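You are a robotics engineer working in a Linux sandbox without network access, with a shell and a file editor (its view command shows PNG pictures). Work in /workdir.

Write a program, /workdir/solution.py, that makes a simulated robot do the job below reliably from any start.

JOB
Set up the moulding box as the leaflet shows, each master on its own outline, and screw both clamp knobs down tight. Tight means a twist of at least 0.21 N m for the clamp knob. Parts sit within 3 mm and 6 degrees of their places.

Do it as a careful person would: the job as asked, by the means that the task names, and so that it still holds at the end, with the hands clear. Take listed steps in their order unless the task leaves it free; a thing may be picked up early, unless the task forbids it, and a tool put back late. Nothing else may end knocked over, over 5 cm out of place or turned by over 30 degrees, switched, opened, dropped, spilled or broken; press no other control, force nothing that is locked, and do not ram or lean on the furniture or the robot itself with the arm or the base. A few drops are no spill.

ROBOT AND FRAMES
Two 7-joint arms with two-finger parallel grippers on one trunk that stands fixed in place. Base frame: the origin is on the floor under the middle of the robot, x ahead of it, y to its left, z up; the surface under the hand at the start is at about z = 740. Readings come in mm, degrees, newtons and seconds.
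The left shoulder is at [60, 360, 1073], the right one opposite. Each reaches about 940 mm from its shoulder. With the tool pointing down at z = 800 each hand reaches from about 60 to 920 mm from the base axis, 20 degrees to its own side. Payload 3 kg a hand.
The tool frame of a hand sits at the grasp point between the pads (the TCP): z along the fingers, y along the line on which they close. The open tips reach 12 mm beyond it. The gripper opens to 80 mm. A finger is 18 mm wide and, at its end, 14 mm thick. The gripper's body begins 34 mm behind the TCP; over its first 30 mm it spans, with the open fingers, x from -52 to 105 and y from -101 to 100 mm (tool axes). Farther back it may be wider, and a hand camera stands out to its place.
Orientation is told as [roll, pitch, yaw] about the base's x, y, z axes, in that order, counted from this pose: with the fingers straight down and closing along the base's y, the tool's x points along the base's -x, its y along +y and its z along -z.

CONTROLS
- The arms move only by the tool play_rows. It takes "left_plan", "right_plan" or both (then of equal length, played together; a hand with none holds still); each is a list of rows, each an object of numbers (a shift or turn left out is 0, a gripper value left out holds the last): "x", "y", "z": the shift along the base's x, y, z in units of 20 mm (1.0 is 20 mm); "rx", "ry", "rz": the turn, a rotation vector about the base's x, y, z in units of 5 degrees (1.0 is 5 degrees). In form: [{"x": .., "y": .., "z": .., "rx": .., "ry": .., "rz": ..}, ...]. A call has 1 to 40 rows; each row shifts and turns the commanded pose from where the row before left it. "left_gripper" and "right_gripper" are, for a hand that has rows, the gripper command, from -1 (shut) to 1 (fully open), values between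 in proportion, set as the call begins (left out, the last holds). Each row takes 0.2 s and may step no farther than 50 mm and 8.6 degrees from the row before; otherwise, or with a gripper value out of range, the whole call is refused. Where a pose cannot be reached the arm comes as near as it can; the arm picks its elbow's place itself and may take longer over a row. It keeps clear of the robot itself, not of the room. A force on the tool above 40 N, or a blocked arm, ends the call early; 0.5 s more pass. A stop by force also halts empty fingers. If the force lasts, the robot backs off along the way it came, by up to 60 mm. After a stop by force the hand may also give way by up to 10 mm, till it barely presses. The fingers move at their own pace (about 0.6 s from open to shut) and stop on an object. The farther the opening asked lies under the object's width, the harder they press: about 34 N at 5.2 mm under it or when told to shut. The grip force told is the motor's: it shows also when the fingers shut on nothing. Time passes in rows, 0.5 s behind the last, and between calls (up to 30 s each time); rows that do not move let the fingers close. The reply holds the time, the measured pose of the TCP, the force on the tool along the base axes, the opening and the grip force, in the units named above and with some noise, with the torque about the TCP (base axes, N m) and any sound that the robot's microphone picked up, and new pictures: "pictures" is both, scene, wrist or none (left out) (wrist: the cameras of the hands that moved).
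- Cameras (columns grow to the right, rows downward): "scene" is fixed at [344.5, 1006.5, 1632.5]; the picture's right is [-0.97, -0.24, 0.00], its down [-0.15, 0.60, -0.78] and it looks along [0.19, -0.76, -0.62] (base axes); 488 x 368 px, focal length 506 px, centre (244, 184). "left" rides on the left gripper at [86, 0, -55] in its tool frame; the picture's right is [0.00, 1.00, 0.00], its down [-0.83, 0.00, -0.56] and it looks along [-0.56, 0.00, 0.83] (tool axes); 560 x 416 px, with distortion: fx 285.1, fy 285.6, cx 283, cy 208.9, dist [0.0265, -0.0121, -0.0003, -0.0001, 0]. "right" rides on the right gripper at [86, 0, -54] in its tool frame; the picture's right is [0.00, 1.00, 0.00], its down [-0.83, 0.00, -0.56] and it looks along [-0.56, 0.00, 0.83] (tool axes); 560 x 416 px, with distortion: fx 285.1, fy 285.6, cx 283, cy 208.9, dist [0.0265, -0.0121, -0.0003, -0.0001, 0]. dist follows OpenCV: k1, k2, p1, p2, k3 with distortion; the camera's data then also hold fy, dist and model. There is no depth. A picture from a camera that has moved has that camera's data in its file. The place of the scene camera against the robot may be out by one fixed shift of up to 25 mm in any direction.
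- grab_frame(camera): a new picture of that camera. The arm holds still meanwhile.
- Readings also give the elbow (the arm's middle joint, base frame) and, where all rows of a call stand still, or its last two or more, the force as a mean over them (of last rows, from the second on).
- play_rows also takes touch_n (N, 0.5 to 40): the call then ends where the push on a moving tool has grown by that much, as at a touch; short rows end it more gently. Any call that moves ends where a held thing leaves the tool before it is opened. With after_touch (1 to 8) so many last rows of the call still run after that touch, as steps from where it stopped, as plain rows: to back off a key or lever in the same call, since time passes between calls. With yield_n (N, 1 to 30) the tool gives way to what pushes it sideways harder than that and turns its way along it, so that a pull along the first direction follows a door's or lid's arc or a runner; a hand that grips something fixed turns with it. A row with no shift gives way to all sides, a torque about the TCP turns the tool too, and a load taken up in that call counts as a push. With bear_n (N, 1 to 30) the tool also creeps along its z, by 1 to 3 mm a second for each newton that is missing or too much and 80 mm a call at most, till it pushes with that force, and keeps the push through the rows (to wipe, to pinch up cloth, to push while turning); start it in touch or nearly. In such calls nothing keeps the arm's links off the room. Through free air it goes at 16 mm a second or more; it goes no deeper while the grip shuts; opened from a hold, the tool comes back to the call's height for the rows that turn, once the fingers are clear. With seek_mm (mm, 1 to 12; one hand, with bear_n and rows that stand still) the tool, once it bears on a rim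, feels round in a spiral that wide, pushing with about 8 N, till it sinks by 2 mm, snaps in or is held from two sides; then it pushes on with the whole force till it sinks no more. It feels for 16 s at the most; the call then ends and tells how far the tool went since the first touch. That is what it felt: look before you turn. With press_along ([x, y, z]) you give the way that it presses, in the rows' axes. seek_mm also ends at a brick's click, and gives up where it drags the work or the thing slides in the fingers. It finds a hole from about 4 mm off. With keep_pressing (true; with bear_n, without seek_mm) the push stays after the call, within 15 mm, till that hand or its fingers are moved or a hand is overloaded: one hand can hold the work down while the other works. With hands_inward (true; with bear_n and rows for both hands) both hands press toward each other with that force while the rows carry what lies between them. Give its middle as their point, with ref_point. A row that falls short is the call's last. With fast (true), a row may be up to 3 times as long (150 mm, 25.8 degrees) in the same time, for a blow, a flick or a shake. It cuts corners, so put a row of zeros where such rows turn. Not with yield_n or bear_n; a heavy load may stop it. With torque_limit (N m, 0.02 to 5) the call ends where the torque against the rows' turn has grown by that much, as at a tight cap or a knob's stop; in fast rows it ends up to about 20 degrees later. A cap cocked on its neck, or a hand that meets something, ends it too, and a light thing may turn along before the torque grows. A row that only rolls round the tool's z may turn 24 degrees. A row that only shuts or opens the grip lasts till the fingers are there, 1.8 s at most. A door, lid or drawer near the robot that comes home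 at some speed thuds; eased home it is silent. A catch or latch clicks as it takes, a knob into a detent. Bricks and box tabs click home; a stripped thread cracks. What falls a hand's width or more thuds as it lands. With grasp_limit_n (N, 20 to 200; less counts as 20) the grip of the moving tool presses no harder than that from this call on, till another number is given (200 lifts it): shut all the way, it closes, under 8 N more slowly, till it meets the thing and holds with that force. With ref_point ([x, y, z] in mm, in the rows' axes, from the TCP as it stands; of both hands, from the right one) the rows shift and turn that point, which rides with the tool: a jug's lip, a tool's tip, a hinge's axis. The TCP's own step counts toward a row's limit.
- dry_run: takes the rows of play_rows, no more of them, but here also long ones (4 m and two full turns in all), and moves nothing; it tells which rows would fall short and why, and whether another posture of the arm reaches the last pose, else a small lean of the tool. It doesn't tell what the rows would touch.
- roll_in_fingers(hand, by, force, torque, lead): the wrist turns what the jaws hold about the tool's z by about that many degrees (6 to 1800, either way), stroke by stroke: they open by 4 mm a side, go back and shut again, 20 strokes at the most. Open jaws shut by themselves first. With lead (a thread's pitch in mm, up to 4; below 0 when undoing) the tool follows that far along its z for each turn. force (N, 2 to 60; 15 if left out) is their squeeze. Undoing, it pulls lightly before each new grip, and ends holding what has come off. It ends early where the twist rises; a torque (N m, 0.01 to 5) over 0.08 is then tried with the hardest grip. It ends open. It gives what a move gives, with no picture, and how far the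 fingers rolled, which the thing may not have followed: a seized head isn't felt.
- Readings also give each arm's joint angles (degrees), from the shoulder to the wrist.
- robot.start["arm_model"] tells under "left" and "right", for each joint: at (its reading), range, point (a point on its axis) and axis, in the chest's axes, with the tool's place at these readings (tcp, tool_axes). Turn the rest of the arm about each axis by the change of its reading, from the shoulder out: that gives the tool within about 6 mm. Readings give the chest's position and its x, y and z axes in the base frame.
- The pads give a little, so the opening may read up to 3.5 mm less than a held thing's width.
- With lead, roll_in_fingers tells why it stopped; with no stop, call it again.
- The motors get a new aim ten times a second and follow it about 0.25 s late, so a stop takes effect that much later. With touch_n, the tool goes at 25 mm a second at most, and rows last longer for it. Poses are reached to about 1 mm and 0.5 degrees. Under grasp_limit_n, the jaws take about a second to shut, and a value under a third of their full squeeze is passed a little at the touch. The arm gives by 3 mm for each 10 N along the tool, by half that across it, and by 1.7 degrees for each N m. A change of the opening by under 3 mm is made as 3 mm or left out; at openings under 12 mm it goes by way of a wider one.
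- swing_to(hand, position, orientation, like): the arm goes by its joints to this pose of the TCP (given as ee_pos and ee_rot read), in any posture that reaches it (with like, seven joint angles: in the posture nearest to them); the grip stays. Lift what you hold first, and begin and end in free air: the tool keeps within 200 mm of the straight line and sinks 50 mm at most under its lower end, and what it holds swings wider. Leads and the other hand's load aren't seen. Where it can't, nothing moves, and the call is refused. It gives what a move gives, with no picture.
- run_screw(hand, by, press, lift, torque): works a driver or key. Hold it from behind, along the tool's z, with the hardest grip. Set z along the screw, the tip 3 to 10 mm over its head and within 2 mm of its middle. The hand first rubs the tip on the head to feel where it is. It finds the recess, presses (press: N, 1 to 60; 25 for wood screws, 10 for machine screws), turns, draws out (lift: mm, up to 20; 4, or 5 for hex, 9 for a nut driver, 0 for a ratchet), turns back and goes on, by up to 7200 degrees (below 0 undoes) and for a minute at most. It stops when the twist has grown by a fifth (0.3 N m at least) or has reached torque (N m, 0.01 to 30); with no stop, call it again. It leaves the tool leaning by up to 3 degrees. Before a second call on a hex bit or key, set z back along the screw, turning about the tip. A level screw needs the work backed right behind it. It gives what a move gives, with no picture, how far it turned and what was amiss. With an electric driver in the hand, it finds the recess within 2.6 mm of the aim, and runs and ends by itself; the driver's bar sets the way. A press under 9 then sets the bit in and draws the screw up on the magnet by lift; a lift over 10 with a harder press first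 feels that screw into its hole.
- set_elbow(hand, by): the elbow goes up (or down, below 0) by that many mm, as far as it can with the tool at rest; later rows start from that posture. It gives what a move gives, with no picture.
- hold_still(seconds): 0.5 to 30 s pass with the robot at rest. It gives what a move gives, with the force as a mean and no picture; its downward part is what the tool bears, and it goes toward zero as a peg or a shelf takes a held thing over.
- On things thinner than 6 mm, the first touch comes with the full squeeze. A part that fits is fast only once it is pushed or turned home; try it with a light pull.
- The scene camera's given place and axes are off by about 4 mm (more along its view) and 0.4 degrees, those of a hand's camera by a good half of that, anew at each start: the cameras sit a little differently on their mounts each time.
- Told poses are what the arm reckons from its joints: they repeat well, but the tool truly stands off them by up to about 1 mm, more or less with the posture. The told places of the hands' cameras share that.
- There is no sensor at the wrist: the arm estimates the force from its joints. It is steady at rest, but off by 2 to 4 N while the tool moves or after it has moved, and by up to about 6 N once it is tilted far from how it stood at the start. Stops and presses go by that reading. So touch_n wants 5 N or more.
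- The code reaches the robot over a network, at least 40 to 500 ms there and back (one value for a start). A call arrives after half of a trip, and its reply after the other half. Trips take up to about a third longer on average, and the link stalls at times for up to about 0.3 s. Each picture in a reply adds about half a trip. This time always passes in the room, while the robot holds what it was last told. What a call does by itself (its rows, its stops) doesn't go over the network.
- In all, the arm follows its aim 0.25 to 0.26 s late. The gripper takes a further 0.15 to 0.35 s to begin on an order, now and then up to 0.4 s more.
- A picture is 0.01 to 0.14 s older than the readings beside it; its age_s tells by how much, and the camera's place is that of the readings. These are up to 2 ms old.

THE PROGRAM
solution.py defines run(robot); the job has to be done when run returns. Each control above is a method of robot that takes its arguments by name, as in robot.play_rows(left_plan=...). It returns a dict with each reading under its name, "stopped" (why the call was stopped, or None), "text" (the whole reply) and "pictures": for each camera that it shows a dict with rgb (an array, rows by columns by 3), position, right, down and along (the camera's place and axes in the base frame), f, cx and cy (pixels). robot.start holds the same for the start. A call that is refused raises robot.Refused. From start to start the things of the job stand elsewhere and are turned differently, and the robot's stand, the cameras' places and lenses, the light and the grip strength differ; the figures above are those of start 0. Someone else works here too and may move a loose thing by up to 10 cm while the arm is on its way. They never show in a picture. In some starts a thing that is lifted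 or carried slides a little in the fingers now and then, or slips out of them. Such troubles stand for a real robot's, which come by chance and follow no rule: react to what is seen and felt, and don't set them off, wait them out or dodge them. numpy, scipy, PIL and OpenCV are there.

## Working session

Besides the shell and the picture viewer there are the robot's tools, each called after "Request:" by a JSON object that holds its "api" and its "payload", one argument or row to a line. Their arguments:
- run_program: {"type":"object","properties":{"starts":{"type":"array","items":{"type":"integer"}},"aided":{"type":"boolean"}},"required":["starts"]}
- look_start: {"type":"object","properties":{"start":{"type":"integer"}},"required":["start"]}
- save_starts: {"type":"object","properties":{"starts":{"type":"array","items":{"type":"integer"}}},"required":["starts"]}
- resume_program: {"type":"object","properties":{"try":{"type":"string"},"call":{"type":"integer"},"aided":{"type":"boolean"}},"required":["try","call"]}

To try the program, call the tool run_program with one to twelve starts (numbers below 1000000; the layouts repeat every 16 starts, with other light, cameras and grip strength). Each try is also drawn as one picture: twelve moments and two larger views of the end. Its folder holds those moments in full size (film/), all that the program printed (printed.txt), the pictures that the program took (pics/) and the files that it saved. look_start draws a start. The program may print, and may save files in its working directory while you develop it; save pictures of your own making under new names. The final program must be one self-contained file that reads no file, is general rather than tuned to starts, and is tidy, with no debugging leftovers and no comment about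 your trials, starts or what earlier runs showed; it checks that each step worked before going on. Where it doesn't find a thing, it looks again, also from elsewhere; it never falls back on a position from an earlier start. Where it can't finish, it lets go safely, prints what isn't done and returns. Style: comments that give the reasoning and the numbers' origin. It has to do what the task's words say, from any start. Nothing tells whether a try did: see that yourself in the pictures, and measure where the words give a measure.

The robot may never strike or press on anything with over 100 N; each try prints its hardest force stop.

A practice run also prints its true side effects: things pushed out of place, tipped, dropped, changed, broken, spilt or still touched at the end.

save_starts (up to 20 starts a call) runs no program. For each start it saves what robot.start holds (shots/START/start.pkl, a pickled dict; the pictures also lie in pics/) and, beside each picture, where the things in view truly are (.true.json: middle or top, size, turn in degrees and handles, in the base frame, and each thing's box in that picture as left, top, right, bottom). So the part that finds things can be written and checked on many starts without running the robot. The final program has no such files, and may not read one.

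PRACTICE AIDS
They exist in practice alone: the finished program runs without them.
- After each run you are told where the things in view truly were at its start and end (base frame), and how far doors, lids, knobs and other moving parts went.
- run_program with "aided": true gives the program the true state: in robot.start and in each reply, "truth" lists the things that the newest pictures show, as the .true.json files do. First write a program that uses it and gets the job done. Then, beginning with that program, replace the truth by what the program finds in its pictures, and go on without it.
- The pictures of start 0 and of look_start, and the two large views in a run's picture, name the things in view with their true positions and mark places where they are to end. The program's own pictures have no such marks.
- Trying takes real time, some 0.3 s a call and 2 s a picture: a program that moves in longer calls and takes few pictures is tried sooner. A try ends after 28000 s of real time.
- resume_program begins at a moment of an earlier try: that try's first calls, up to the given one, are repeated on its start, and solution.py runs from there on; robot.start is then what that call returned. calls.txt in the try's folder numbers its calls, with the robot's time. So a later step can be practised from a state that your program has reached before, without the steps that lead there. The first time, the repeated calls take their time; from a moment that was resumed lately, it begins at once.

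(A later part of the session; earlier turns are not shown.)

```bash
cd /workdir; cat src/c_vision*
```

```text
# ---------------------------------------------------------------- seeing

# sharp: the share of the outline in view at which the picture has an edge.
# score: the same, counted only as far as the colours are right too.
# shown: how many pixels of the outline are in view.
Fit = namedtuple("Fit", "pose sharp score shown")
# How far a fit may shift a pose along x, y and z and turn it about them.
ON_A_FLAT = (20, 20, 0.01, 0.01, 0.01, 20)
ANY_WAY = (8, 8, 8, 12, 12, 12)


def finger_solids(opening):
    """The two fingers in the tool frame, a little larger than they are."""
    side = traced("0,-7.5 10,-24 10,-34 27,-34 27,-24 15,-7 15,12.5 0,12.5")
    return [np.array([np.c_[np.full(len(side), x), sign * (side[:, 0] + opening / 2),
                            side[:, 1]] for x in (-10.5, 10.5)]) for sign in (-1, 1)]


def sample(image, pixels):
    pixels = pixels.astype(np.float32)
    return cv2.remap(image, pixels[..., 0], pixels[..., 1], cv2.INTER_LINEAR)


def fill_solids(mask, projected, scale=1, corner=0):
    """Draw the silhouettes of solids, given as rings of pixels, into a mask."""
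    for rings in projected:
        rings = np.clip((rings - corner) * scale * 16, -1e6, 1e6).round().astype(np.int32)
        for ring in rings:
            cv2.fillPoly(mask, [ring], 1, shift=4)
        beside = np.roll(rings, -1, 1)
        sides = np.stack([rings[:-1], beside[:-1], beside[1:], rings[1:]], 2)
        for side in sides.reshape(-1, 4, 2):
            cv2.fillConvexPoly(mask, side, 1, shift=4)
    return mask


def colour_maps(image, table):
    """For each colour of the kit: how much each pixel is like it, from 0 to 1.

    Logarithms of colour ratios do not change with the shade, and taking them
    against the table's wood removes the cast of the light and of the camera.
    """
    log = np.log(cv2.GaussianBlur(image, (0, 0), 0.6) + 4)
    red, yellow, light = log[..., 0] - log[..., 1], log[..., 1] - log[..., 2], log.mean(2)
    wood = table & (red > 0.02) & (yellow > 0.08)
    if wood.mean() > 0.005:
        red, yellow, light = (v - np.median(v[wood]) for v in (red, yellow, light))
    else:  # no table in view: take the wood as it mostly looks
        red, yellow, light = red - 0.17, yellow - 0.33, light - 4.85
    # Wood, greys and ochre all lie on the line red = 0.45 * yellow.
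    scarlet = ramp(red - 0.45 * yellow, 0.1, 0.45)
    blue = ramp(-red - yellow, 0.8, 1.1)
    ochre = ramp(yellow, 0.06, 0.28) * (1 - scarlet)
    pale = ramp(-yellow, 0.06, 0.3) * (1 - scarlet)
    grey = pale * (1 - blue)
    # Black plastic that mirrors a lamp is nearly as light as the wood.
    dark = 0.55 * ramp(-light, -0.2, 0.05) + 0.45 * ramp(-light, 0.45, 0.85)
    return {"red": scarlet, "blue": blue, "ochre": ochre, "paper": pale,
            "white": grey * ramp(light, -0.65, 0.1),
            "black": np.maximum(grey * dark, (1 - blue) * (1 - scarlet) * ramp(-light, 0.85, 1.3)),
            "slate": np.maximum(pale, np.maximum(ochre, scarlet)),
            "paint": ramp(light, -0.6, 0.7),
            "wood": ramp(red + yellow, -0.42, -0.28) * ramp(light, -1.0, -0.6)}


class View:
    """One picture of a hand's camera, freed of distortion. things: what is known to be there."""

    def __init__(self, picture, camera, tool, opening, things):
        self.camera, self.tool = camera, tool
        self.focal = np.array([picture["f"], picture.get("fy", picture["f"])])
        self.centre = np.array([picture["cx"], picture["cy"]])
        matrix = np.diag([*self.focal, 1.0])
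        matrix[:2, 2] = self.centre
        self.size = picture["rgb"].shape[:2]
        maps = cv2.initUndistortRectifyMap(
            matrix, np.array(picture.get("dist", np.zeros(5)), float), None, matrix,
            self.size[::-1], cv2.CV_32FC1)
        self.image = np.clip(cv2.remap(picture["rgb"].astype(np.float32), *maps,
                                       cv2.INTER_CUBIC, borderMode=cv2.BORDER_REPLICATE), 0, 255)
        border = np.ones(self.size, np.uint8)
        border[2:-2, 2:-2] = 0
        self.blind = cv2.remap(border, *maps, cv2.INTER_NEAREST, borderValue=1)
        self.blind |= self.mask([moved(tool, rings) for rings in finger_solids(opening)], 3)
        # The table's top reaches at least this far, and is bare where nothing is known to stand.
        rows, columns = np.indices(self.size)
        rays = np.dstack([(np.dstack([columns, rows]) - self.centre) / self.focal,
                          np.ones(self.size)]) @ camera[:3, :3].T
        x, y, _ = (camera[:3, 3] + rays * (camera[2, 3] - TABLE)
                   / np.maximum(-rays[..., 2:], 1e-3)).transpose(2, 0, 1)
        table = (x > 400) & (x < 950) & (y > -450) & (y < 600) & (self.clear_of(things) > 0)
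        self.colours = colour_maps(self.image, table)

    def seen_from(self, camera):
        """The same picture, with its camera taken to be elsewhere."""
        view = copy.copy(self)
        view.camera = camera
        return view

    def pixels(self, points, camera=None):
        seen = moved(invert(self.camera if camera is None else camera), points)
        return seen[..., :2] / np.maximum(seen[..., 2:], 5) * self.focal + self.centre

    def mask(self, solids, margin=0):
        mask = fill_solids(np.zeros(self.size, np.uint8), map(self.pixels, solids))
        return cv2.dilate(mask, np.ones((2 * margin + 1,) * 2, np.uint8))

    def clear_of(self, things, above=0.0):
        """1 where the picture shows neither the fingers nor what these things have above a height.

        The camera looks down, so only what is higher than a thing can hide it.
        """
        solids = [np.maximum(rings, (-np.inf, -np.inf, above)) for thing in things
                  for rings in thing.solids if rings[..., 2].max() > above]
        return (1 - (self.blind | self.mask(solids, 2))).astype(np.float32)


def contour(view, shape, pose):
    """The shape's edge points that lie on its silhouette, and their outward normals."""
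    points, steps = shape.edges
    at = view.pixels(moved(pose, points))
    along = view.pixels(moved(pose, points + steps)) - at
    size = np.linalg.norm(along, axis=1) + 1e-9
    normal = along[:, ::-1] * (1, -1) / size[:, None]
    within = (at > 2).all(1) & (at < np.array(view.size[::-1]) - 3).all(1)
    if not within.any():
        return points[:0], normal[:0], size[:0]
    # Drawn four times finer, the silhouette tells an outer edge from one just inside it.
    corner = at[within].min(0) - 2
    width, height = ((at[within].max(0) + 2 - corner) * 4).astype(int) + 1
    mask = fill_solids(np.zeros((height, width), np.uint8),
                       [view.pixels(moved(pose, rings)) for rings in shape.solids], 4, corner)
    probes = (at[within] - corner + 0.4 * np.array([normal[within], -normal[within]])) * 4
    ahead, behind = mask[probes[..., 1].round().astype(int), probes[..., 0].round().astype(int)]
    sign = np.zeros(len(points))
    sign[within] = behind.astype(float) - ahead
    return points[sign != 0], (normal * sign[:, None])[sign != 0], size[sign != 0]


def mark_contour(view, points, steps, pose):
    """The same for outlines that are drawn on a shape."""
    along = view.pixels(moved(pose, points + steps)) - view.pixels(moved(pose, points))
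    size = np.linalg.norm(along, axis=1) + 1e-9
    return points, along[:, ::-1] * (-1, 1) / size[:, None], size


def hidden(view, points, things):
    """Which points lie behind one of these things, each taken as boxes 1 mm larger."""
    covered = np.zeros(len(points), bool)
    for thing in things:
        inward = invert(thing.pose)
        eye = moved(inward, view.camera[:3, 3])
        rays = moved(inward, points) - eye + 1e-9
        before = 1 - 3 / np.linalg.norm(rays, axis=1)  # what a point just touches hides nothing
        for box in thing.shape.boxes:
            crossings = (box + (-1, 1) - eye[:, None]) / rays[..., None]
            enter, leave = crossings.min(2).max(1), crossings.max(2).min(1)
            covered |= (enter < leave) & (leave > 0) & (enter < before)
    return covered


# For each point of a contour: the match in the picture, the pixels that the point stands
# for, how much of an edge is there, how far the colours agree, and the colour within.
Matches = namedtuple("Matches", "points normals targets sizes steps contrasts insides")


def match_edges(view, thing, among, reach):
    """Look across each visible edge of the model for the edge in the picture.

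    The sharpest step within reach pixels wins, counted the more as the
    shape's own colour lies inside of it and another colour outside.
    """
    shape, pose = thing.shape, thing.pose
    groups = [(*contour(view, shape, pose), shape.colour)]
    groups += [(*mark_contour(view, points, steps, pose), colour)
               for points, steps, colour in shape.marks]
    offsets = np.arange(-reach - 2, reach + 2.01, 0.5)
    clear = (1 - view.blind).astype(np.float32)
    found = [Matches(np.zeros((0, 3)), np.zeros((0, 2)), *np.zeros((5, 0)))]
    for points, normals, sizes, colour in groups:
        if len(points) == 0:
            continue
        at = view.pixels(moved(pose, points))
        lines = at[:, None] + offsets[:, None] * normals[:, None]
        free, rgb = sample(clear, lines), sample(view.image, lines)
        step = np.linalg.norm(rgb[:, 6:-2] - rgb[:, 2:-6], axis=2)
        if colour:
            like = sample(view.colours[colour], lines)
            inside, contrast = like[:, :-8], np.clip(like[:, :-8] - like[:, 8:], 0, 1)
        else:
            inside, contrast = np.ones(step.shape), np.full(step.shape, 0.15)
        merit = step * (0.08 + contrast) * free[:, :-8] * free[:, 8:]
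        merit *= np.exp(-0.5 * (offsets[4:-4] / reach) ** 2)
        rows, best = np.arange(len(at)), np.clip(merit.argmax(1), 1, step.shape[1] - 2)
        # The colour only picks the edge. Its place is the peak of the plain step.
        best += np.argmax([step[rows, best + i] for i in (-1, 0, 1)], 0) - 1
        best = np.clip(best, 1, step.shape[1] - 2)
        before, peak, after = (step[rows, best + i] for i in (-1, 0, 1))
        fraction = (before - after) / (2 * np.minimum(before - 2 * peak + after, -1e-3))
        offset = offsets[4:-4][best] + 0.5 * np.clip(fraction, -1, 1)
        middle = len(offsets) // 2
        keep = free[:, middle - 4:middle + 5].min(1) > 0.99
        keep[keep] = ~hidden(view, moved(pose, points[keep]), among)
        found.append(Matches(*(values[keep] for values in (
            points, normals, (at * normals).sum(1) + offset, sizes, ramp(peak, 4, 20),
            ramp(contrast[rows, best], -0.15, 0.35), inside[rows, best]))))
    return Matches(*map(np.concatenate, zip(*found)))


def match_model(view, model, pose, among, reach):
    """The same for several things that are fixed to each other, in their common frame."""
    things = [part.carried(pose) for part in model]
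    found = []
    for part, thing in zip(model, things):
        others = [other for other in things if other is not thing] + among
        matches = match_edges(view, thing, others, reach)
        found.append(matches._replace(points=moved(part.pose, matches.points)))
    return Matches(*map(np.concatenate, zip(*found)))


def misses(view, matches, pose, camera=None):
    """How many pixels each model edge lies off its match."""
    pixels = view.pixels(moved(pose, matches.points), camera)
    return (pixels * matches.normals).sum(1) - matches.targets


def align(views, model, among, arrange, spreads, reaches):
    """Robust least squares on the edges, for unknowns with the given prior spreads.

    arrange(unknowns, view) gives the model's pose and the camera's.
    """
    spreads = np.array(spreads, float)
    unknowns = np.zeros(len(spreads))
    for reach in reaches:
        matched = []
        for view in views:
            pose, camera = arrange(unknowns, view)
            matched.append((view, match_model(view.seen_from(camera), model, pose, among, reach)))

        def errors(values):
            return np.concatenate([misses(view, matches, *arrange(values, view))
                                   for view, matches in matched])

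        # Edge errors are about half a pixel, and alike over some 12 pixels of contour.
        trust = np.concatenate([m.sizes * m.steps * m.contrasts for _, m in matched]) / 12 / 0.25
        first = errors(unknowns)
        slopes = np.array([errors(unknowns + 0.01 * one) - first
                           for one in np.eye(len(spreads))]).T / 0.01
        step = np.zeros(len(spreads))
        for scale in (1.0, 0.6, 0.4, 0.3):
            weight = trust / (1 + ((first + slopes @ step) / (scale * reach)) ** 2) ** 2
            step = -np.linalg.solve(
                slopes.T @ (slopes * weight[:, None]) + np.diag(spreads ** -2),
                slopes.T @ (weight * first) + unknowns / spreads ** 2)
        unknowns = unknowns + step
    return unknowns


def judge(views, model, pose, among):
    """How well the pictures bear out a model's pose."""
    sharp = agreed = inside = 0.0
    shown = 20.0  # a scrap of contour proves little
    for view in views:
        matches = match_model(view, model, pose, among, 3)
        hits = matches.sizes * matches.steps * ramp(np.abs(misses(view, matches, pose)), 2.2, 0.8)
        sharp += hits.sum()
        agreed += hits @ matches.contrasts
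        inside += matches.sizes @ matches.insides
        shown += matches.sizes.sum()
    agreed *= ramp(inside / shown, 0.15, 0.55)
    return Fit(pose, sharp / shown, agreed / shown, shown)


def fit(views, thing, among, spreads=ON_A_FLAT, axes=np.eye(4), reaches=(6, 4, 3, 2, 2), riders=()):
    """Refine a thing's pose. The spreads say how far it may shift and turn in the given axes.

    among: what may hide it. riders: what is fixed to it, in its own frame.
    """
    model = [Thing(thing.shape, np.eye(4)), *riders]
    pivot = axes.copy()
    pivot[:3, 3] = thing.middle
    rest = invert(pivot) @ thing.pose
    unknowns = align(views, model, among,
                     lambda six, view: (pivot @ nudge(six) @ rest, view.camera), spreads, reaches)
    return judge(views, model, pivot @ nudge(unknowns) @ rest, among)


def best_of(fits, by="score"):
    return max(fits, key=lambda found: getattr(found, by), default=Fit(None, 0.0, 0.0, 0.0))


def right_side_up(views, thing):
    """From 1 down to 0.3, as the faces in view lack the underside's mark or have it wrongly."""
    shape, pose = thing.shape, thing.pose
    agreed, weight = 0.02, 0.02
    for view in views if shape.underside else ():
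        facing = unit(view.camera[:3, 3] - thing.middle) @ pose[:3, 2]
        spots = [view.pixels(moved(pose, points * (1, 1, 0) + (0, 0, shape.bounds[2, 1])
                                   if facing > 0 else points)) for points in shape.underside]
        within, around = (np.log(np.median(sample(view.image, at[None])[0], 0) + 8) for at in spots)
        marked = ramp(np.abs(within - around)[:2].max(), 0.15, 0.35)
        shown = ramp(abs(facing), 0.25, 0.6) * sample(view.clear_of([]), np.vstack(spots)[None]).min()
        agreed += shown * (1 - marked if facing > 0 else marked)
        weight += shown
    return 0.3 + 0.7 * agreed / weight


def grid_within(outline, cell):
    """The x and y of a grid over a convex outline, and 1 where it is within."""
    corner = outline.min(0)
    x, y = np.meshgrid(*map(np.arange, corner, outline.max(0), (cell, cell)))
    within = cv2.fillConvexPoly(np.zeros(x.shape, np.float32),
                                ((outline - corner) / cell).round().astype(np.int32), 1)
    return x, y, within


def find_table(views):
    """The outline of the table as far as the arms get: the rectangle that is mostly wood."""
    x, y, _ = grid_within(rectangle(300, 1020, -700, 720), 6)
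    total, weight = np.zeros((2, *x.shape), np.float32)
    for view in views:
        at = view.pixels(np.dstack([x, y, np.full(x.shape, TABLE)]))
        shown = sample(view.clear_of([]), at)
        total += shown * sample(view.colours["wood"], at)
        weight += shown
    wood = cv2.erode((total > 0.6 * np.maximum(weight, 0.5)).astype(np.uint8), np.ones((2, 2)))
    if wood.mean() < 0.15:
        raise Trouble("the table is not to be seen")
    patches = cv2.connectedComponents(wood, connectivity=4)[1]  # a gap parts it from the next table
    wood = patches == np.bincount(patches[wood > 0]).argmax()
    xs, ys = (values[counts > 0.3 * counts.max()]
              for values, counts in ((x[0], wood.sum(0)), (y[:, 0], wood.sum(1))))
    return rectangle(xs.min(), xs.max(), ys.min(), ys.max())


def footprint_peaks(views, clears, shape, region, cell, count):
    """Rough poses for a shape that stands upright on the table, at so many places.

    Only over its footprint has a thing its colour both when the picture is
    laid on the plane of its foot and when it is laid on that of its top. That
    map is correlated with the footprint, turned step by step.
    """
    solids = shape.solids
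    bottom, top = TABLE + solids[0][..., 2].min(), TABLE + solids[0][..., 2].max()
    x, y, within = grid_within(region, cell)
    total, weight = np.zeros((2, *x.shape), np.float32)
    for view, clear in zip(views, clears):
        levels = [view.pixels(np.dstack([x, y, np.full(x.shape, z)]))
                  for z in np.linspace(0.9 * bottom + 0.1 * top, top - 1, 3)]
        shown = np.min([sample(clear, at) for at in levels], 0)
        total += shown * np.min([sample(view.colours[shape.colour], at) for at in levels], 0)
        weight += shown
    evidence = within * total / np.maximum(weight, 0.5)
    half = int((shape.radius + 10) / cell) + 1
    steps = int(shape.symmetry / min(10, 280 / shape.radius))  # the ends move by 5 mm a step
    yaws = np.linspace(0, shape.symmetry, steps, endpoint=False)
    rim = cv2.getStructuringElement(cv2.MORPH_ELLIPSE, (2 * int(6 / cell) + 1,) * 2)
    scores = []
    for yaw in yaws:
        flat = [moved(turn(z=yaw), rings)[..., :2] / cell for rings in solids]
        foot = fill_solids(np.zeros((2 * half + 1,) * 2, np.uint8), flat, corner=-half)
        around = cv2.dilate(foot, rim) - foot
        kernel = (foot / foot.sum() - around / around.sum()).astype(np.float32)
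        scores.append(cv2.filter2D(evidence, -1, kernel, borderType=cv2.BORDER_CONSTANT))
    scores = np.array(scores)
    best = scores.max(0)
    places = np.argwhere((best == maximum_filter(best, 2 * int(12 / cell) + 1)) & (best > 0.06))
    poses, near = [], int(4 / cell) + 1
    for i, j in places[np.argsort(-best[tuple(places.T)])[:count]]:
        i, j = max(i - near, 0), max(j - near, 0)
        patch = scores[:, i:i + 2 * near + 1, j:j + 2 * near + 1]
        by_yaw = patch.max((1, 2))
        peaks = np.flatnonzero((by_yaw == maximum_filter(by_yaw, 3, mode="wrap"))
                               & (by_yaw > 0.7 * by_yaw.max()))
        for k in peaks[np.argsort(-by_yaw[peaks])[:4]]:
            at = tuple(np.add((i, j), np.unravel_index(patch[k].argmax(), patch[k].shape)))
            poses.append(shift(x[at], y[at], TABLE) @ turn(z=yaws[k]))
    return poses


def best_views(views, thing, among, count=3):
    """The few views that show a thing largest and most from above."""
    def worth(view):
        points = thing.corners
        ray = view.camera[:3, 3] - thing.middle
        shown = sample(view.clear_of([]), view.pixels(points)[None])[0] * ~hidden(view, points, among)
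        return shown.mean() ** 2 * ray[2] ** 2 / length(ray) ** 3

    worths = np.array(list(map(worth, views)))
    return [views[i] for i in np.argsort(-worths)[:count] if worths[i] >= 0.4 * worths.max()]


def colour_spots(views, clears, shape, region, count):
    """Points, best first, that have the shape's colour from whichever side they are seen."""
    cell = 4.0
    x, y, within = grid_within(region, cell)
    heights = TABLE + np.arange(5, 90, 8.0)
    grid = np.array([np.dstack([x, y, np.full(x.shape, z)]) for z in heights])
    total, weight = np.zeros((2, *grid.shape[:3]), np.float32)
    for view, clear in zip(views, clears):
        at = view.pixels(grid).reshape(-1, grid.shape[2], 2)
        shown = sample(clear, at).reshape(total.shape)
        total += shown * sample(view.colours[shape.colour], at).reshape(total.shape)
        weight += shown
    # What one view alone shows counts less, and things rather lie low than high.
    evidence = (total / (weight + 0.5)) ** 3 * np.linspace(1, 0.6, len(heights))[:, None, None]
    blur = min(shape.radius / 2, 25) / cell
    evidence = gaussian_filter(evidence * within, (0.7, blur, blur), mode="nearest")
    best = evidence.max(0)
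    places = np.argwhere((best == maximum_filter(best, int(shape.radius * 2 / cell)))
                         & (best > 0.01))
    return [grid[evidence[:, i, j].argmax(), i, j]
            for i, j in places[np.argsort(-best[tuple(places.T)])[:count]]]


def any_pose(views, clears, shape, spot, among):
    """The pose of a part that lies at this spot in whichever way.

    A random search finds poses whose silhouettes cover much of the part's
    colour and little else. The edges then decide between those and their
    half turns, which have much the same silhouettes.
    """
    rng = np.random.default_rng(0)
    hull = shape.corners - shape.middle
    gains = [cv2.resize((2 * view.colours[shape.colour] - 0.9) * clear, None, fx=0.5, fy=0.5,
                        interpolation=cv2.INTER_AREA)
             * length(view.camera[:3, 3] - spot) ** 2 for view, clear in zip(views, clears)]

    def rate(middles, turns):
        points = hull @ turns.as_matrix().transpose(0, 2, 1)
        middles[:, 2] = np.maximum(middles[:, 2], TABLE - points[..., 2].min(1))
        scores = np.zeros(len(middles))
        for view, gain in zip(views, gains):
            at = np.clip(view.pixels(points + middles[:, None]) / 2 - 0.25, -999, 999)
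            for i, outline in enumerate((at * 16).astype(np.int32)):
                mask = cv2.fillConvexPoly(np.zeros(gain.shape, np.uint8),
                                          cv2.convexHull(outline), 1, shift=4)
                scores[i] += cv2.mean(gain, mask)[0] * cv2.countNonZero(mask)
        return scores

    turns = Rotation.from_quat(rng.normal(size=(800, 4)))
    middles = spot + rng.normal(0, shape.radius / 8, (800, 3))
    climbed = []
    for first in np.argsort(-rate(middles, turns))[:12]:
        middle, rotation = middles[first], turns[first]
        for scale in np.geomspace(1, 0.06, 14):
            steps = scale * rng.normal(size=(20, 6)) * (rng.random((20, 6)) < 0.5)
            steps[0] = 0
            tried = middle + steps[:, :3] * (5 + shape.radius / 8)
            spun = rotation * Rotation.from_rotvec(steps[:, 3:] * 15 / np.sqrt((hull ** 2).max(0)))
            scores = rate(tried, spun)
            middle, rotation = tried[scores.argmax()], spun[scores.argmax()]
        climbed.append((scores.max(), shift(*middle) @ spin(rotation.as_rotvec(degrees=True))))
    starts = []
    for _, pose in sorted(climbed, key=lambda entry: -entry[0]):
        for half_turn in (np.eye(4), turn(x=180), turn(y=180), turn(z=180)):
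            start = pose @ half_turn @ shift(*-shape.middle)
            if not any(np.less(apart(start @ twin, other), (8, 12)).all()
                       for other in starts for twin in shape.twins):
                starts.append(start)
    fits = [fit(views, Thing(shape, start), among, ANY_WAY, reaches=(8, 5, 3))
            for start in starts[:20]]
    best = max(fits, key=lambda found: found.score * right_side_up(views, Thing(shape, found.pose)))
    return fit(views, Thing(shape, best.pose), among, ANY_WAY)


def find_leaflet(views, board):
    """The pose of the leaflet: paper above its lower edge and wood before it.

    It stands behind the board, which is as pale as paper and is left out.
    """
    across = np.linspace(-200, 200, 9)
    on_sheet = moved(turn(x=63), [(x, up, 0) for x in across for up in (6, 25, 90)])
    on_wood = [(x, y, 0) for x in across for y in (-7, -18)]
    on_wood += [(side * x, y, 0) for side in (-1, 1) for x in (220, 240) for y in (-7, 0, 5)]
    x, y = np.meshgrid(np.arange(700, 1100, 5.0), np.arange(-400, 500, 10.0))
    clears = [view.clear_of([board]) for view in views]
    guesses = []
    for yaw in range(-120, -59, 3):  # it faces the robot
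        feet = np.c_[x.ravel(), y.ravel(), np.full(x.size, TABLE)]
        feet = feet[moved(turn(z=-yaw), feet - board.middle)[:, 1] > 60]
        paper = []
        for points in (on_sheet, on_wood):
            total, weight = np.zeros((2, len(feet), len(points)), np.float32)
            for view, clear in zip(views, clears):
                at = view.pixels(feet[:, None] + moved(turn(z=yaw), points))
                shown = sample(clear, at)
                total += shown * sample(view.colours["paper"], at)
                weight += shown
            paper.append(((total + 0.05) / (weight + 0.1)).mean(1))
        score = paper[0] - paper[1]
        guesses.append((score.max(), shift(*feet[score.argmax()]) @ turn(z=yaw)))
    guesses.sort(key=lambda guess: -guess[0])
    return best_of(fit(views, Thing(LEAFLET, pose), [board], reaches=(10, 6, 4, 3))
                   for _, pose in guesses[:4]).pose
```

```bash
cd /workdir; cat src/d_arm* src/e_planning*
```

```text
# ---------------------------------------------------------------- the arms

DOWN = np.diag([-1.0, 1.0, -1.0, 1.0])  # the tool's axes at roll, pitch and yaw 0
Posture = namedtuple("Posture", "wrist slack bend twist")


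def split_turn(pose):
    """A tool's orientation as a yaw, and a lean (rotation vector) that comes before it."""
    _, _, z, w = Rotation.from_matrix((pose @ DOWN)[:3, :3]).as_quat()
    yaw = np.degrees(2 * np.arctan2(z, w))
    return yaw, turn_between(DOWN, turn(z=-yaw) @ pose)


def tool_pose(position, yaw, lean=(0, 0, 0)):
    return shift(*position) @ turn(z=yaw) @ spin(lean) @ DOWN


def camera_pose(picture):
    left, _, right = np.linalg.svd(np.c_[picture["right"], picture["down"], picture["along"]])
    pose = shift(*picture["position"])
    pose[:3, :3] = left @ right
    return pose


class Load(Thing):
    """A part in the tool frame. sure: its depth in the fingers is known from the table's height."""

    def __init__(self, shape, pose, sure):
        super().__init__(shape, pose)
        self.taken, self.sure = pose, sure


class Link:
    """The robot, with its newest readings."""

    def __init__(self, robot):
        self.robot, self.readings = robot, dict(robot.start)

    def call(self, control, **arguments):
        try:
            reply = getattr(self.robot, control)(**arguments)
        except self.robot.Refused as refusal:
            raise Trouble(f"{control} was refused: {refusal}") from refusal
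        self.readings.update(reply)
        return reply


class Arm:
    """One arm with its gripper and its camera."""

    # From robot.start["arm_model"]: the lengths from shoulder to elbow to wrist,
    # the kink of the forearm's axis, and the wrist's place against the TCP.
    UPPER, LOWER, KINK = 326.6, 392.8, np.radians(12.1)
    WRIST_BACK, WRIST_OUT = 207.0, 88.0

    def __init__(self, link, hand):
        self.link, self.hand = link, hand
        self.side = 1 if hand == "left" else -1
        start = link.robot.start
        self.shoulder = np.add(start["arm_model"][hand]["point"][0], start["chest position"])
        self.mount = invert(self.pose) @ camera_pose(start["pictures"][hand])
        self.fix = np.eye(4)  # the camera's true place against its told one
        self.load = None  # what the fingers hold
        self.shunned = []  # poses at which something went wrong
        # Out to its own side, clear of the work and of the other arm.
        self.home = tool_pose((380, 600 * self.side, TABLE + 290), 0)

    def reading(self, name):
        return self.link.readings[f"{self.hand}_{name}"]

    @property
    def pose(self):
        return shift(*self.reading("ee_pos")) @ turn(*self.reading("ee_rot")) @ DOWN

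    @property
    def opening(self):
        return self.reading("width")

    def view(self, things):
        """A new picture of these known things, and of what else is there."""
        picture = self.link.call("grab_frame", camera=self.hand)["pictures"][self.hand]
        told = camera_pose(picture)
        tool = told @ invert(self.mount)
        load = [self.load.carried(tool)] if self.load else []
        return View(picture, told @ self.fix, tool, self.opening, things + load)

    def posture(self, pose):
        """The arm at this pose with its elbow up.

        slack: how much farther it could stretch. bend: the angle between
        forearm and tool. twist: the last joint's angle from the middle of its
        range of +-164 degrees. The wrist lies in the plane of forearm and tool,
        which depends on the wrist in turn: a few rounds settle that.
        """
        axis = pose[:3, 2]
        hub = pose[:3, 3] - self.WRIST_BACK * axis
        forearm, outward = unit(hub - self.shoulder), np.zeros(3)
        for _ in range(4):
            outward = unit(0.2 * outward + forearm - axis * (forearm @ axis))
            wrist = hub - self.WRIST_OUT * outward
            way = wrist - self.shoulder
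            span = length(way)
            cosine = (span ** 2 + self.LOWER ** 2 - self.UPPER ** 2) / (2 * span * self.LOWER)
            rise = np.arcsin(way[2] / span) - np.arccos(min(cosine, 1)) - self.KINK
            forearm = unit(way * (1, 1, 0)) * np.cos(rise) + (0, 0, np.sin(rise))
        bend = np.degrees(np.arctan2(forearm @ outward, forearm @ axis))
        roll = np.degrees(np.arctan2(-outward @ pose[:3, 1], -outward @ pose[:3, 0]))
        return Posture(wrist, self.UPPER + self.LOWER - span, bend, wrap(roll + 45 * self.side))

    def reaches(self, pose):
        """Within the arm's length and its joints' ranges, and with the wrist off the trunk."""
        wrist, slack, bend, twist = self.posture(pose)
        return 1 < slack < 470 and bend > 12 and abs(twist) < 152 and wrist[0] > 230

    def bearing(self, point):
        """The direction from the shoulder to a point."""
        return np.degrees(np.arctan2(point[1] - self.shoulder[1], point[0] - self.shoulder[0]))

    def yaw(self, pose):
        """The tool's yaw, counted so that a change of it never passes the joint's stop."""
        rough = self.posture(pose).twist + self.bearing(pose[:3, 3]) - 45 * self.side
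        return rough + wrap(split_turn(pose)[0] - rough)

    def line(self, start, goal, step):
        """Poses along the straight way, at most a step and 8 degrees apart."""
        ends = [np.r_[pose[:3, 3], self.yaw(pose), split_turn(pose)[1]] for pose in (start, goal)]
        change = ends[1] - ends[0]
        count = max(1, length(change[:3]) / step, (abs(change[3]) + length(change[4:])) / 8)
        return [tool_pose(at[:3], at[3], at[4:])
                for at in np.linspace(*ends, int(np.ceil(count)) + 1)[1:]]

    def play(self, rows, **options):
        reply = self.link.call("play_rows", **{f"{self.hand}_plan": rows}, **options)
        if self.load and ("left the tool" in (reply["stopped"] or "") or self.opening < 4):
            raise Dropped(self)
        return reply

    def move(self, *corners, step=40, **options):
        """Go straight from corner to corner. Tells whether the last one was come to.

        The rows start from the measured pose, so the small lag that the arm
        rests with drops out of a move that goes on in the same direction.
        """
        poses = [self.pose]
        for corner in corners:
            if len(poses) > 1:  # the arm lags: a row at rest keeps it from cutting the corner
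                poses.append(poses[-1])
            poses += self.line(poses[-1], corner, step)
        rows = [dict(zip(("x", "y", "z", "rx", "ry", "rz"), map(float, np.r_[
            (b[:3, 3] - a[:3, 3]) / 20, turn_between(a, b) / 5])))
            for a, b in zip(poses, poses[1:])]
        stopped = any(self.play(rows[first:first + 40], **options)["stopped"]
                      for first in range(0, len(rows), 40))
        return not stopped and max(apart(self.pose, poses[-1])) < 5

    def rise(self, height, step=12):
        return self.move(shift(z=height) @ self.pose, step=step)

    def feel(self, goal):
        """Go slowly toward a pose till something is touched. Tells how far short it stopped."""
        self.move(goal, step=3, touch_n=8)  # 8 N: twice the error of the force in motion
        return length(self.pose[:3, 3] - goal[:3, 3])

    def rub(self, way):
        """Press the load down with 10 N while it goes this way, or else round in a spiral."""
        if length(way):
            rows = [dict(zip("xyz", map(float, way / 8 / 20)))] * 8 + [{}] * 4
            self.play(rows, bear_n=10, press_along=[0, 0, -1])
        else:
            self.play([{}] * 5, bear_n=10, press_along=[0, 0, -1], seek_mm=4)

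    def grip(self, opening):
        """Open the fingers to so many mm; 0 shuts them with full force."""
        self.play([{}], **{f"{self.hand}_gripper": float(np.clip(opening / 40 - 1, -1, 1))})

    def raise_elbow(self):
        """The elbow drifts sideways as the arm works; posture() needs it at the top."""
        joints = self.reading("joint angles")
        if abs(joints[2]) > 15 and abs(joints[1]) > 15:
            self.link.call("set_elbow", hand=self.hand, by=300)


class Dropped(Trouble):
    """What a hand held has slipped out of it."""

    def __init__(self, arm):
        super().__init__(f"the {arm.load.shape.name} slipped out of the fingers")
        self.thing, arm.load = arm.load.carried(arm.pose), None
# ---------------------------------------------------------------- planning

Grasp = namedtuple("Grasp", "pose width cost")  # the TCP's pose in the part's frame
Plan = namedtuple("Plan", "cost arm grasp goal")  # goal: the pose in which the part is left
HOVER = 55.0  # from this high over a grasp, the camera has the part in mid-picture
WIDER_TO_TAKE, WIDER_TO_LEAVE = 12.0, 7.0
# Turns at which flat pads meet a master's outline squarely from both sides, best first.
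FIRM_TURNS = {FROG: (0, 140, 45, 90, 20, 160), HEART: (30, 145, 90, 10),
              BUTTERFLY: (0, 55, 125, 85)}
UP = np.array([0.0, 0.0, 1.0])
HANDY = np.array([540.0, 0.0])  # both arms reach this place on the table with ease


def cost_of(plan):
    return plan.cost if plan else np.inf


def hand_boxes(opening):
    """The hand as boxes (x0, x1, y0, y1, z0, z1) in the tool frame, from pictures of it."""
    boxes = [(-23, 23, -102, 102, -45, -34), (-30, 30, -103, 103, -112, -45),  # body
             (-53, -28, -20, 20, -83, -43), (28, 80, -7, 7, -100, -68),  # plug, camera's stalk
             (75, 108, -20, 20, -85, -47), (100, 117, -20, 20, -80, -56),  # camera
             (-48, 48, -103, 98, -155, -112), (-55, 55, -55, 55, -290, -155)]  # wrist
    for inner, outer, z0, z1 in ((0, 14, -7, 12), (2, 21, -17, -7), (8, 27, -34, -17)):
        boxes += [(-10, 10, opening / 2 + inner, opening / 2 + outer, z0, z1),
                  (-10, 10, -opening / 2 - outer, -opening / 2 - inner, z0, z1)]
    return np.array(boxes, float).reshape(-1, 3, 2)


def box_distance(points, boxes):
    """The least distance from any of the points to any of the boxes."""
    if len(points) == 0:
        return np.inf
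    outside = np.maximum(boxes[:, None, :, 0] - points, points - boxes[:, None, :, 1])
    return float(np.sqrt((np.maximum(outside, 0) ** 2).sum(2).min()))


def lowest(pose, opening, load=None):
    """The height of the lowest point of the hand and of its load."""
    height = pose[2, 3] + (hand_boxes(opening) * pose[2, :3, None]).min(2).sum(1).min()
    return min(height, load.carried(pose).corners[:, 2].min()) if load else height


def sag(shape):
    """How far a slide in the fingers, of some 4 mm and 8 degrees, lowers a part's far end."""
    return 4 + 0.14 * shape.radius


def on_table(shape, pose):
    """The pose raised or lowered so that the shape touches the table."""
    return shift(z=TABLE - moved(pose, shape.corners)[:, 2].min()) @ pose


def upright(pose):
    """The pose set flat on the table."""
    return shift(*pose[:2, 3], TABLE) @ turn(z=heading(pose))


def at_rest(shape, pose):
    """The nearest pose in which the shape lies on a face, or on its rim, on the bare table."""
    up = pose[2, :3]
    if shape in WALLS or shape is STRAP or abs(up[2]) > 0.7:
        up = np.sign(up) * (np.arange(3) == np.abs(up).argmax())
    else:
        up = unit(up * (1, 1, 0))
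    return on_table(shape, about(moved(pose, shape.middle), upended(pose[:3, :3] @ up)) @ pose)


def stands(thing):
    """Whether a part is upright on the table, which tells its height exactly."""
    return np.allclose(thing.pose, upright(thing.pose), atol=0.05)


class Room:
    """The things that the hand has to keep clear of, as a cloud of points."""

    def __init__(self, things):
        self.points = np.vstack([np.zeros((0, 3))]
                                + [moved(thing.pose, thing.shape.skin) for thing in things])

    def gap_to(self, thing):
        return box_distance(moved(invert(thing.pose), self.points), thing.shape.bounds[None])

    def clearance(self, arm, pose, opening, load=None):
        """The gap between these things and the hand with its load, up to 30 mm."""
        points = self.points[self.points[:, 2] > lowest(pose, opening, load) - 30]
        points = points[np.abs(points[:, :2] - pose[:2, 3]).max(1) < 380]
        local, boxes = moved(invert(pose), points), hand_boxes(opening)
        near = ((local > boxes[..., 0].min(0) - 30) & (local < boxes[..., 1].max(0) + 30)).all(1)
        gap = min(30, box_distance(local[near], boxes))
        if len(points):  # the wrist's housing is a ball of some 65 mm
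            gap = min(gap, np.linalg.norm(points - arm.posture(pose).wrist, axis=1).min() - 65)
        if load:
            gap = min(gap, box_distance(moved(invert(load.pose), local), load.shape.bounds[None]))
        return gap

    def access(self, arm, pose, opening):
        """What it costs to come straight down to a pose and to leave it; inf if it can't be."""
        column = [shift(z=height) @ pose for height in (0, 20, HOVER, 90)]
        if lowest(pose, opening) < TABLE + 1 or not all(map(arm.reaches, column[::3])):
            return np.inf
        gaps = []
        for at in column:
            gaps.append(self.clearance(arm, at, opening))
            if gaps[-1] < 1.2:
                return np.inf
        posture = arm.posture(pose)
        across = ramp(-arm.side * arm.bearing(pose[:3, 3]), 30, 60)  # over to the other side
        failures = sum(np.less(apart(pose, other), (70, 8)).all() for other in arm.shunned)
        return (10 / min(gaps) + 4 * ramp(gaps[-1], 20, 5) + 40 / posture.slack
                + (posture.twist / 130) ** 4 + 2 * across + 6 * failures)

    def route(self, arm, goal):
        """Corners of a free way to the goal: up, across and down.

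        It runs as low as it safely can, but always higher than a standing
        wall, as loose things may have been moved. Where the leaflet is in the
        way, it draws back toward the shoulder first.
        """
        def drawn_back(pose, by):
            inward = (arm.shoulder - pose[:3, 3]) * (1, 1, 0)
            return shift(*inward * min(by / length(inward), 0.35)) @ pose

        ends = (arm.pose, goal)
        hand = (arm.opening, arm.load and arm.load.carried(shift(z=sag(arm.load.shape) - 5)))
        if length((goal - arm.pose)[:2, 3]) < 8 and apart(*ends)[1] < 8:  # just up or down
            return [goal]
        needed = min(10, *(self.clearance(arm, shift(z=HOVER) @ end, *hand) - 1 for end in ends))
        for back, level in itertools.product((0, 70, 150, 240), (56, 76, 96, 120, 170, 240)):
            high = [shift(z=max(0, TABLE + level - lowest(end, *hand))) @ end for end in ends]
            across = [high[0], *(drawn_back(at, back) for at in high if back), high[1]]
            way = itertools.chain(*(arm.line(a, b, 15) for a, b in zip(across, across[1:])))
            if all(arm.posture(at).slack > 0.5 and lowest(at, *hand) > TABLE + 50
                   and self.clearance(arm, at, *hand) > needed for at in way):
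                corners = [*across, goal]
                return [b for a, b in zip([ends[0]] + corners, corners)
                        if not np.allclose(a, b)] or [goal]
        raise Trouble("there is no free way for the hand")


def pinch(shape, frame):
    """A frame moved midway between pads that close along its y, and their distance then."""
    points = moved(invert(frame), shape.edges[0])
    touched = points[np.abs(points[:, 0]) < 9, 1]
    width = 32.0 if shape is KNOB else np.ptp(touched)  # pads meet the knob's lobes
    return frame @ shift(y=(touched.min() + touched.max()) / 2), width


def seating_grasps(shape):
    """The grasps from above with which a part can be put in its seat."""
    # Each spot: the part's turn under the hand, x along the pads, the TCP's height, a cost.
    leans = (0, 10, -10, 20, -20, 30, -30)
    if shape is LONG_WALL:
        # Taken off its middle, the notch that is nearer to the camera is in the picture.
        spots = [(yaw, x, 36, cost) for yaw in (0, 180)
                 for x, cost in ((-25, 0), (-45, 2), (25, 3), (-65, 5))]
    elif shape is END_WALL:
        # Off its middle and high up, or the hand would meet the stud beside it.
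        spots = [(yaw, x, z, abs(x) / 50 + z / 10 - 4)
                 for yaw in (0, 180) for x in (0, -20, 20) for z in (40, 43)]
    elif shape is STRAP:
        spots = [(yaw, x * sign, 0, cost) for yaw, sign in ((0, 1), (180, -1))
                 for x, cost in ((2, 0), (-8, 1), (16, 2))]
    elif shape is KNOB:
        # It is turned about the tool's axis, so the hand leans no more than the pads give.
        spots, leans = [(yaw, 0, 15, 0) for yaw in range(0, 360, 60)], (0, 3, -3)
    else:
        spots = [(yaw + half, 0, 14, rank / 2) for half in (0, 180)
                 for rank, yaw in enumerate(FIRM_TURNS[shape])]
    found = []
    for yaw, x, z, cost in spots:
        frame, width = pinch(shape, turn(z=yaw) @ shift(x))
        for lean in leans:
            # The lowest corner of the pads stays 1.6 mm over the part's underside.
            z_tips = 1.6 + 12 * np.cos(np.radians(lean)) + 10 * np.sin(np.radians(abs(lean)))
            pose = frame @ shift(z=max(z, z_tips)) @ turn(y=lean) @ DOWN
            found.append(Grasp(pose, width, cost + abs(lean) / 5 + (shape is KNOB) * abs(lean)))
    return found


def ways_to_seat(room, arms, shape, pose, wider=WIDER_TO_LEAVE):
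    """The hands and grasps with which a part can be left at this pose, cheapest first."""
    ways = [Plan(grasp.cost + room.access(arm, pose @ twin @ grasp.pose, grasp.width + wider),
                 arm, grasp, pose @ twin)
            for grasp in seating_grasps(shape) for arm in arms for twin in shape.twins]
    return sorted((way for way in ways if way.cost < np.inf), key=cost_of)


def seating_plan(room, thing, ways):
    """The best of these ways, given that the part has to be taken where it is. Or None."""
    best = None
    for way in ways if tilt(thing.pose) < 25 else ():
        if way.cost + 1 >= cost_of(best):
            break
        cost = way.cost + room.access(way.arm, thing.pose @ way.grasp.pose,
                                      way.grasp.width + WIDER_TO_TAKE)
        if cost < cost_of(best):
            best = way._replace(cost=cost)
    return best


def pinches(thing):
    """Frames on a part for the middle between the pads, with y as the closing line."""
    shape = thing.shape
    if shape in WALLS:
        out = 70 if shape is LONG_WALL else 22  # as near to an end as the notch allows
        frames = [shift(x, 0, z) for x in (0, -out, out) for z in (10, 36)]
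        frames += [shift(x, y, 0) @ turn(x=90) for x in (-out, out) for y in (-3, 3)]
    elif shape is STRAP:
        frames = [shift(x, 0, z) for x in (2, -10, 20) for z in (2, 8)]
        frames += [shift(0, y, z) @ turn(z=90) for y in (-4, 4) for z in (2, 8)]
    else:
        yaws = list(range(0, 180, 15))
        if 30 < tilt(thing.pose) < 150:  # on its edge, just one line across it is level
            yaws = [np.degrees(np.arctan2(thing.pose[2, 1], thing.pose[2, 0]))]
        frames = [turn(z=yaw) @ shift(z=z) for yaw in yaws
                  for z in ((8, 13) if shape is KNOB else (4, 8, 12))]
    return [pinch(shape, frame) for frame in frames]


def next_rests(thing, frame):
    """How a part, pinched in this frame, can be stood: (its direction that is up, a cost).

    The hand can turn a part by a quarter turn at most, about the closing line.
    So a part that is upside down first goes on its edge, and a wall that lies
    flat, which the pads can take only by its edges, first goes on its end.
    """
    shape, closing = thing.shape, frame[:3, 1]
    if abs(closing[2]) < 0.5 and tilt(thing.pose) < 115:
        # A low part that is let go at a slant just falls flat.
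        slants = (0,) if shape in WALLS else (0, -10, 10, -20, 20, -30, 30)
        return [(moved(spin(slant * closing), UP), abs(slant) / 6) for slant in slants]
    slants = (0,) if shape in WALLS else (0, -4, 4, -8, 8)
    return [(moved(spin(slant * closing), side * frame[:3, 0]), 8 + abs(slant) / 2)
            for side in (-1, 1) for slant in slants]


def turning_grasps(thing, as_it_lies=False):
    """Grasps with which a part can be brought nearer to upright: (grasp, what is then up)."""
    found, now_up = [], thing.pose[2, :3]
    same = [(at_rest(thing.shape, thing.pose)[2, :3], 0)]
    for frame, width in pinches(thing):
        closing, anchor = frame[:3, 1], frame[:3, 3]
        if abs(closing @ now_up) > 0.6:
            continue
        opening = width + WIDER_TO_TAKE
        level = unit(np.cross(closing, now_up))
        for (up, cost), side, lean, depth in itertools.product(
                same if as_it_lies else next_rests(thing, frame),
                (-1, 1), range(-40, 60, 5), (2.5, 9)):
            pose = np.eye(4)
            pose[:3, :3] = np.c_[side * level, side * closing, np.cross(level, closing)]
            pose = pose @ turn(y=lean) @ DOWN
            lean_then = np.degrees(np.arccos(np.clip(-pose[:3, 2] @ up, -1, 1)))
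            no_gain = up[2] < 0.8 and up @ now_up > 0.9
            if lean_then > 60 or (no_gain and not as_it_lies):
                continue
            # Start with the anchor well on the pads, then keep the hand off the table.
            pose[:3, 3] = anchor - depth * pose[:3, 2]
            rest = on_table(thing.shape, upended(up))
            for stand, margin in ((thing.pose, 1.6), (rest, 2.6)):
                pose[:3, 3] += stand[2, :3] * max(0, TABLE + margin - lowest(stand @ pose, opening))
            x, _, z = moved(invert(pose), anchor)
            if (abs(x) < 7.5 and z < 10 and box_distance(
                    moved(invert(pose), thing.shape.skin), hand_boxes(opening + 8)) > 2):
                cost += (abs(lean) + lean_then) / 20 + (x ** 2 + (z - 2.5) ** 2) / 25
                found.append((Grasp(pose, width, cost + length(anchor - thing.shape.middle) / 20), up))
    return sorted(found, key=lambda entry: entry[0].cost)


def from_edge(table, points):
    """How far within the table's outline the outermost of these points is."""
    points = np.atleast_2d(points)[:, :2]
    return min((points - table.min(0)).min(), (table.max(0) - points).min())


def free_spots(room, table, around):
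    """Places on the table, with a cost: those around a point and with room are cheap."""
    spots = []
    for spot in itertools.product(*map(np.arange, table.min(0), table.max(0), (30, 30))):
        free = min(np.linalg.norm(room.points[:, :2] - spot, axis=1).min(), from_edge(table, spot))
        if free > 40:
            spots.append((length(spot - around[:2]) / 70 + 400 / min(free, 130), spot))
    return sorted(spots, key=lambda entry: entry[0])


def resting_plan(room, table, arm, thing, grasp, up, around, cost_after=lambda goal: 0):
    """Where on the table this arm can best stand a part that it holds so, with `up` up."""
    shape = thing.shape
    rest = on_table(shape, upended(up))
    rest = shift(*-moved(rest, shape.middle)[:2]) @ rest
    plans = []
    for spot_cost, spot in free_spots(room, table, around)[:150]:
        stood = [Thing(shape, shift(*spot) @ turn(z=yaw) @ rest) for yaw in range(0, 360, 30)]
        here = [Plan(spot_cost + apart(one.pose, thing.pose)[1] / 120
                     + room.access(arm, one.pose @ grasp.pose, grasp.width + WIDER_TO_TAKE),
                     arm, grasp, one.pose)
                for one in stood if from_edge(table, one.corners) > 30 and room.gap_to(one) > 22]
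        plans += sorted((plan for plan in here if plan.cost < np.inf), key=cost_of)[:4]
        if len(plans) >= 100:
            break
    # Working out what comes after is slow, so only the likeliest are followed up.
    best = None
    for rank, plan in enumerate(sorted(plans, key=cost_of)[:40]):
        if best and (rank >= 12 or plan.cost + 4 >= best.cost):
            break
        cost = plan.cost + cost_after(plan.goal)
        if cost < cost_of(best):
            best = plan._replace(cost=cost)
    return best


def turning_plan(room, arms, thing, table, ways):
    """The best way to stand a part elsewhere, more upright, so that the work can go on.

    Where there is no room to turn it, it is first carried into the open as it lies.
    """
    def takes(part, count, as_it_lies=False):
        found = []
        for grasp, up in turning_grasps(part, as_it_lies):
            if len(found) == count and grasp.cost + 1 >= found[-1][0]:
                break
            found += [(grasp.cost + room.access(arm, part.pose @ grasp.pose,
                                                grasp.width + WIDER_TO_TAKE), arm, grasp, up)
                      for arm in arms]
            found = sorted((one for one in found if one[0] < np.inf), key=lambda one: one[0])[:count]
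        return found

    def cost_after(goal):
        if tilt(goal) < 45:
            return cost_of(seating_plan(room, Thing(thing.shape, upright(goal)), ways))
        return min((one[0] for one in takes(Thing(thing.shape, goal), 1)), default=np.inf)

    for as_it_lies in (False, True) if ways else ():
        for cost, arm, grasp, up in takes(thing, 5, as_it_lies):
            plan = resting_plan(room, table, arm, thing, grasp, up, HANDY, cost_after)
            if plan:
                return plan._replace(cost=cost + plan.cost)
    return None
```

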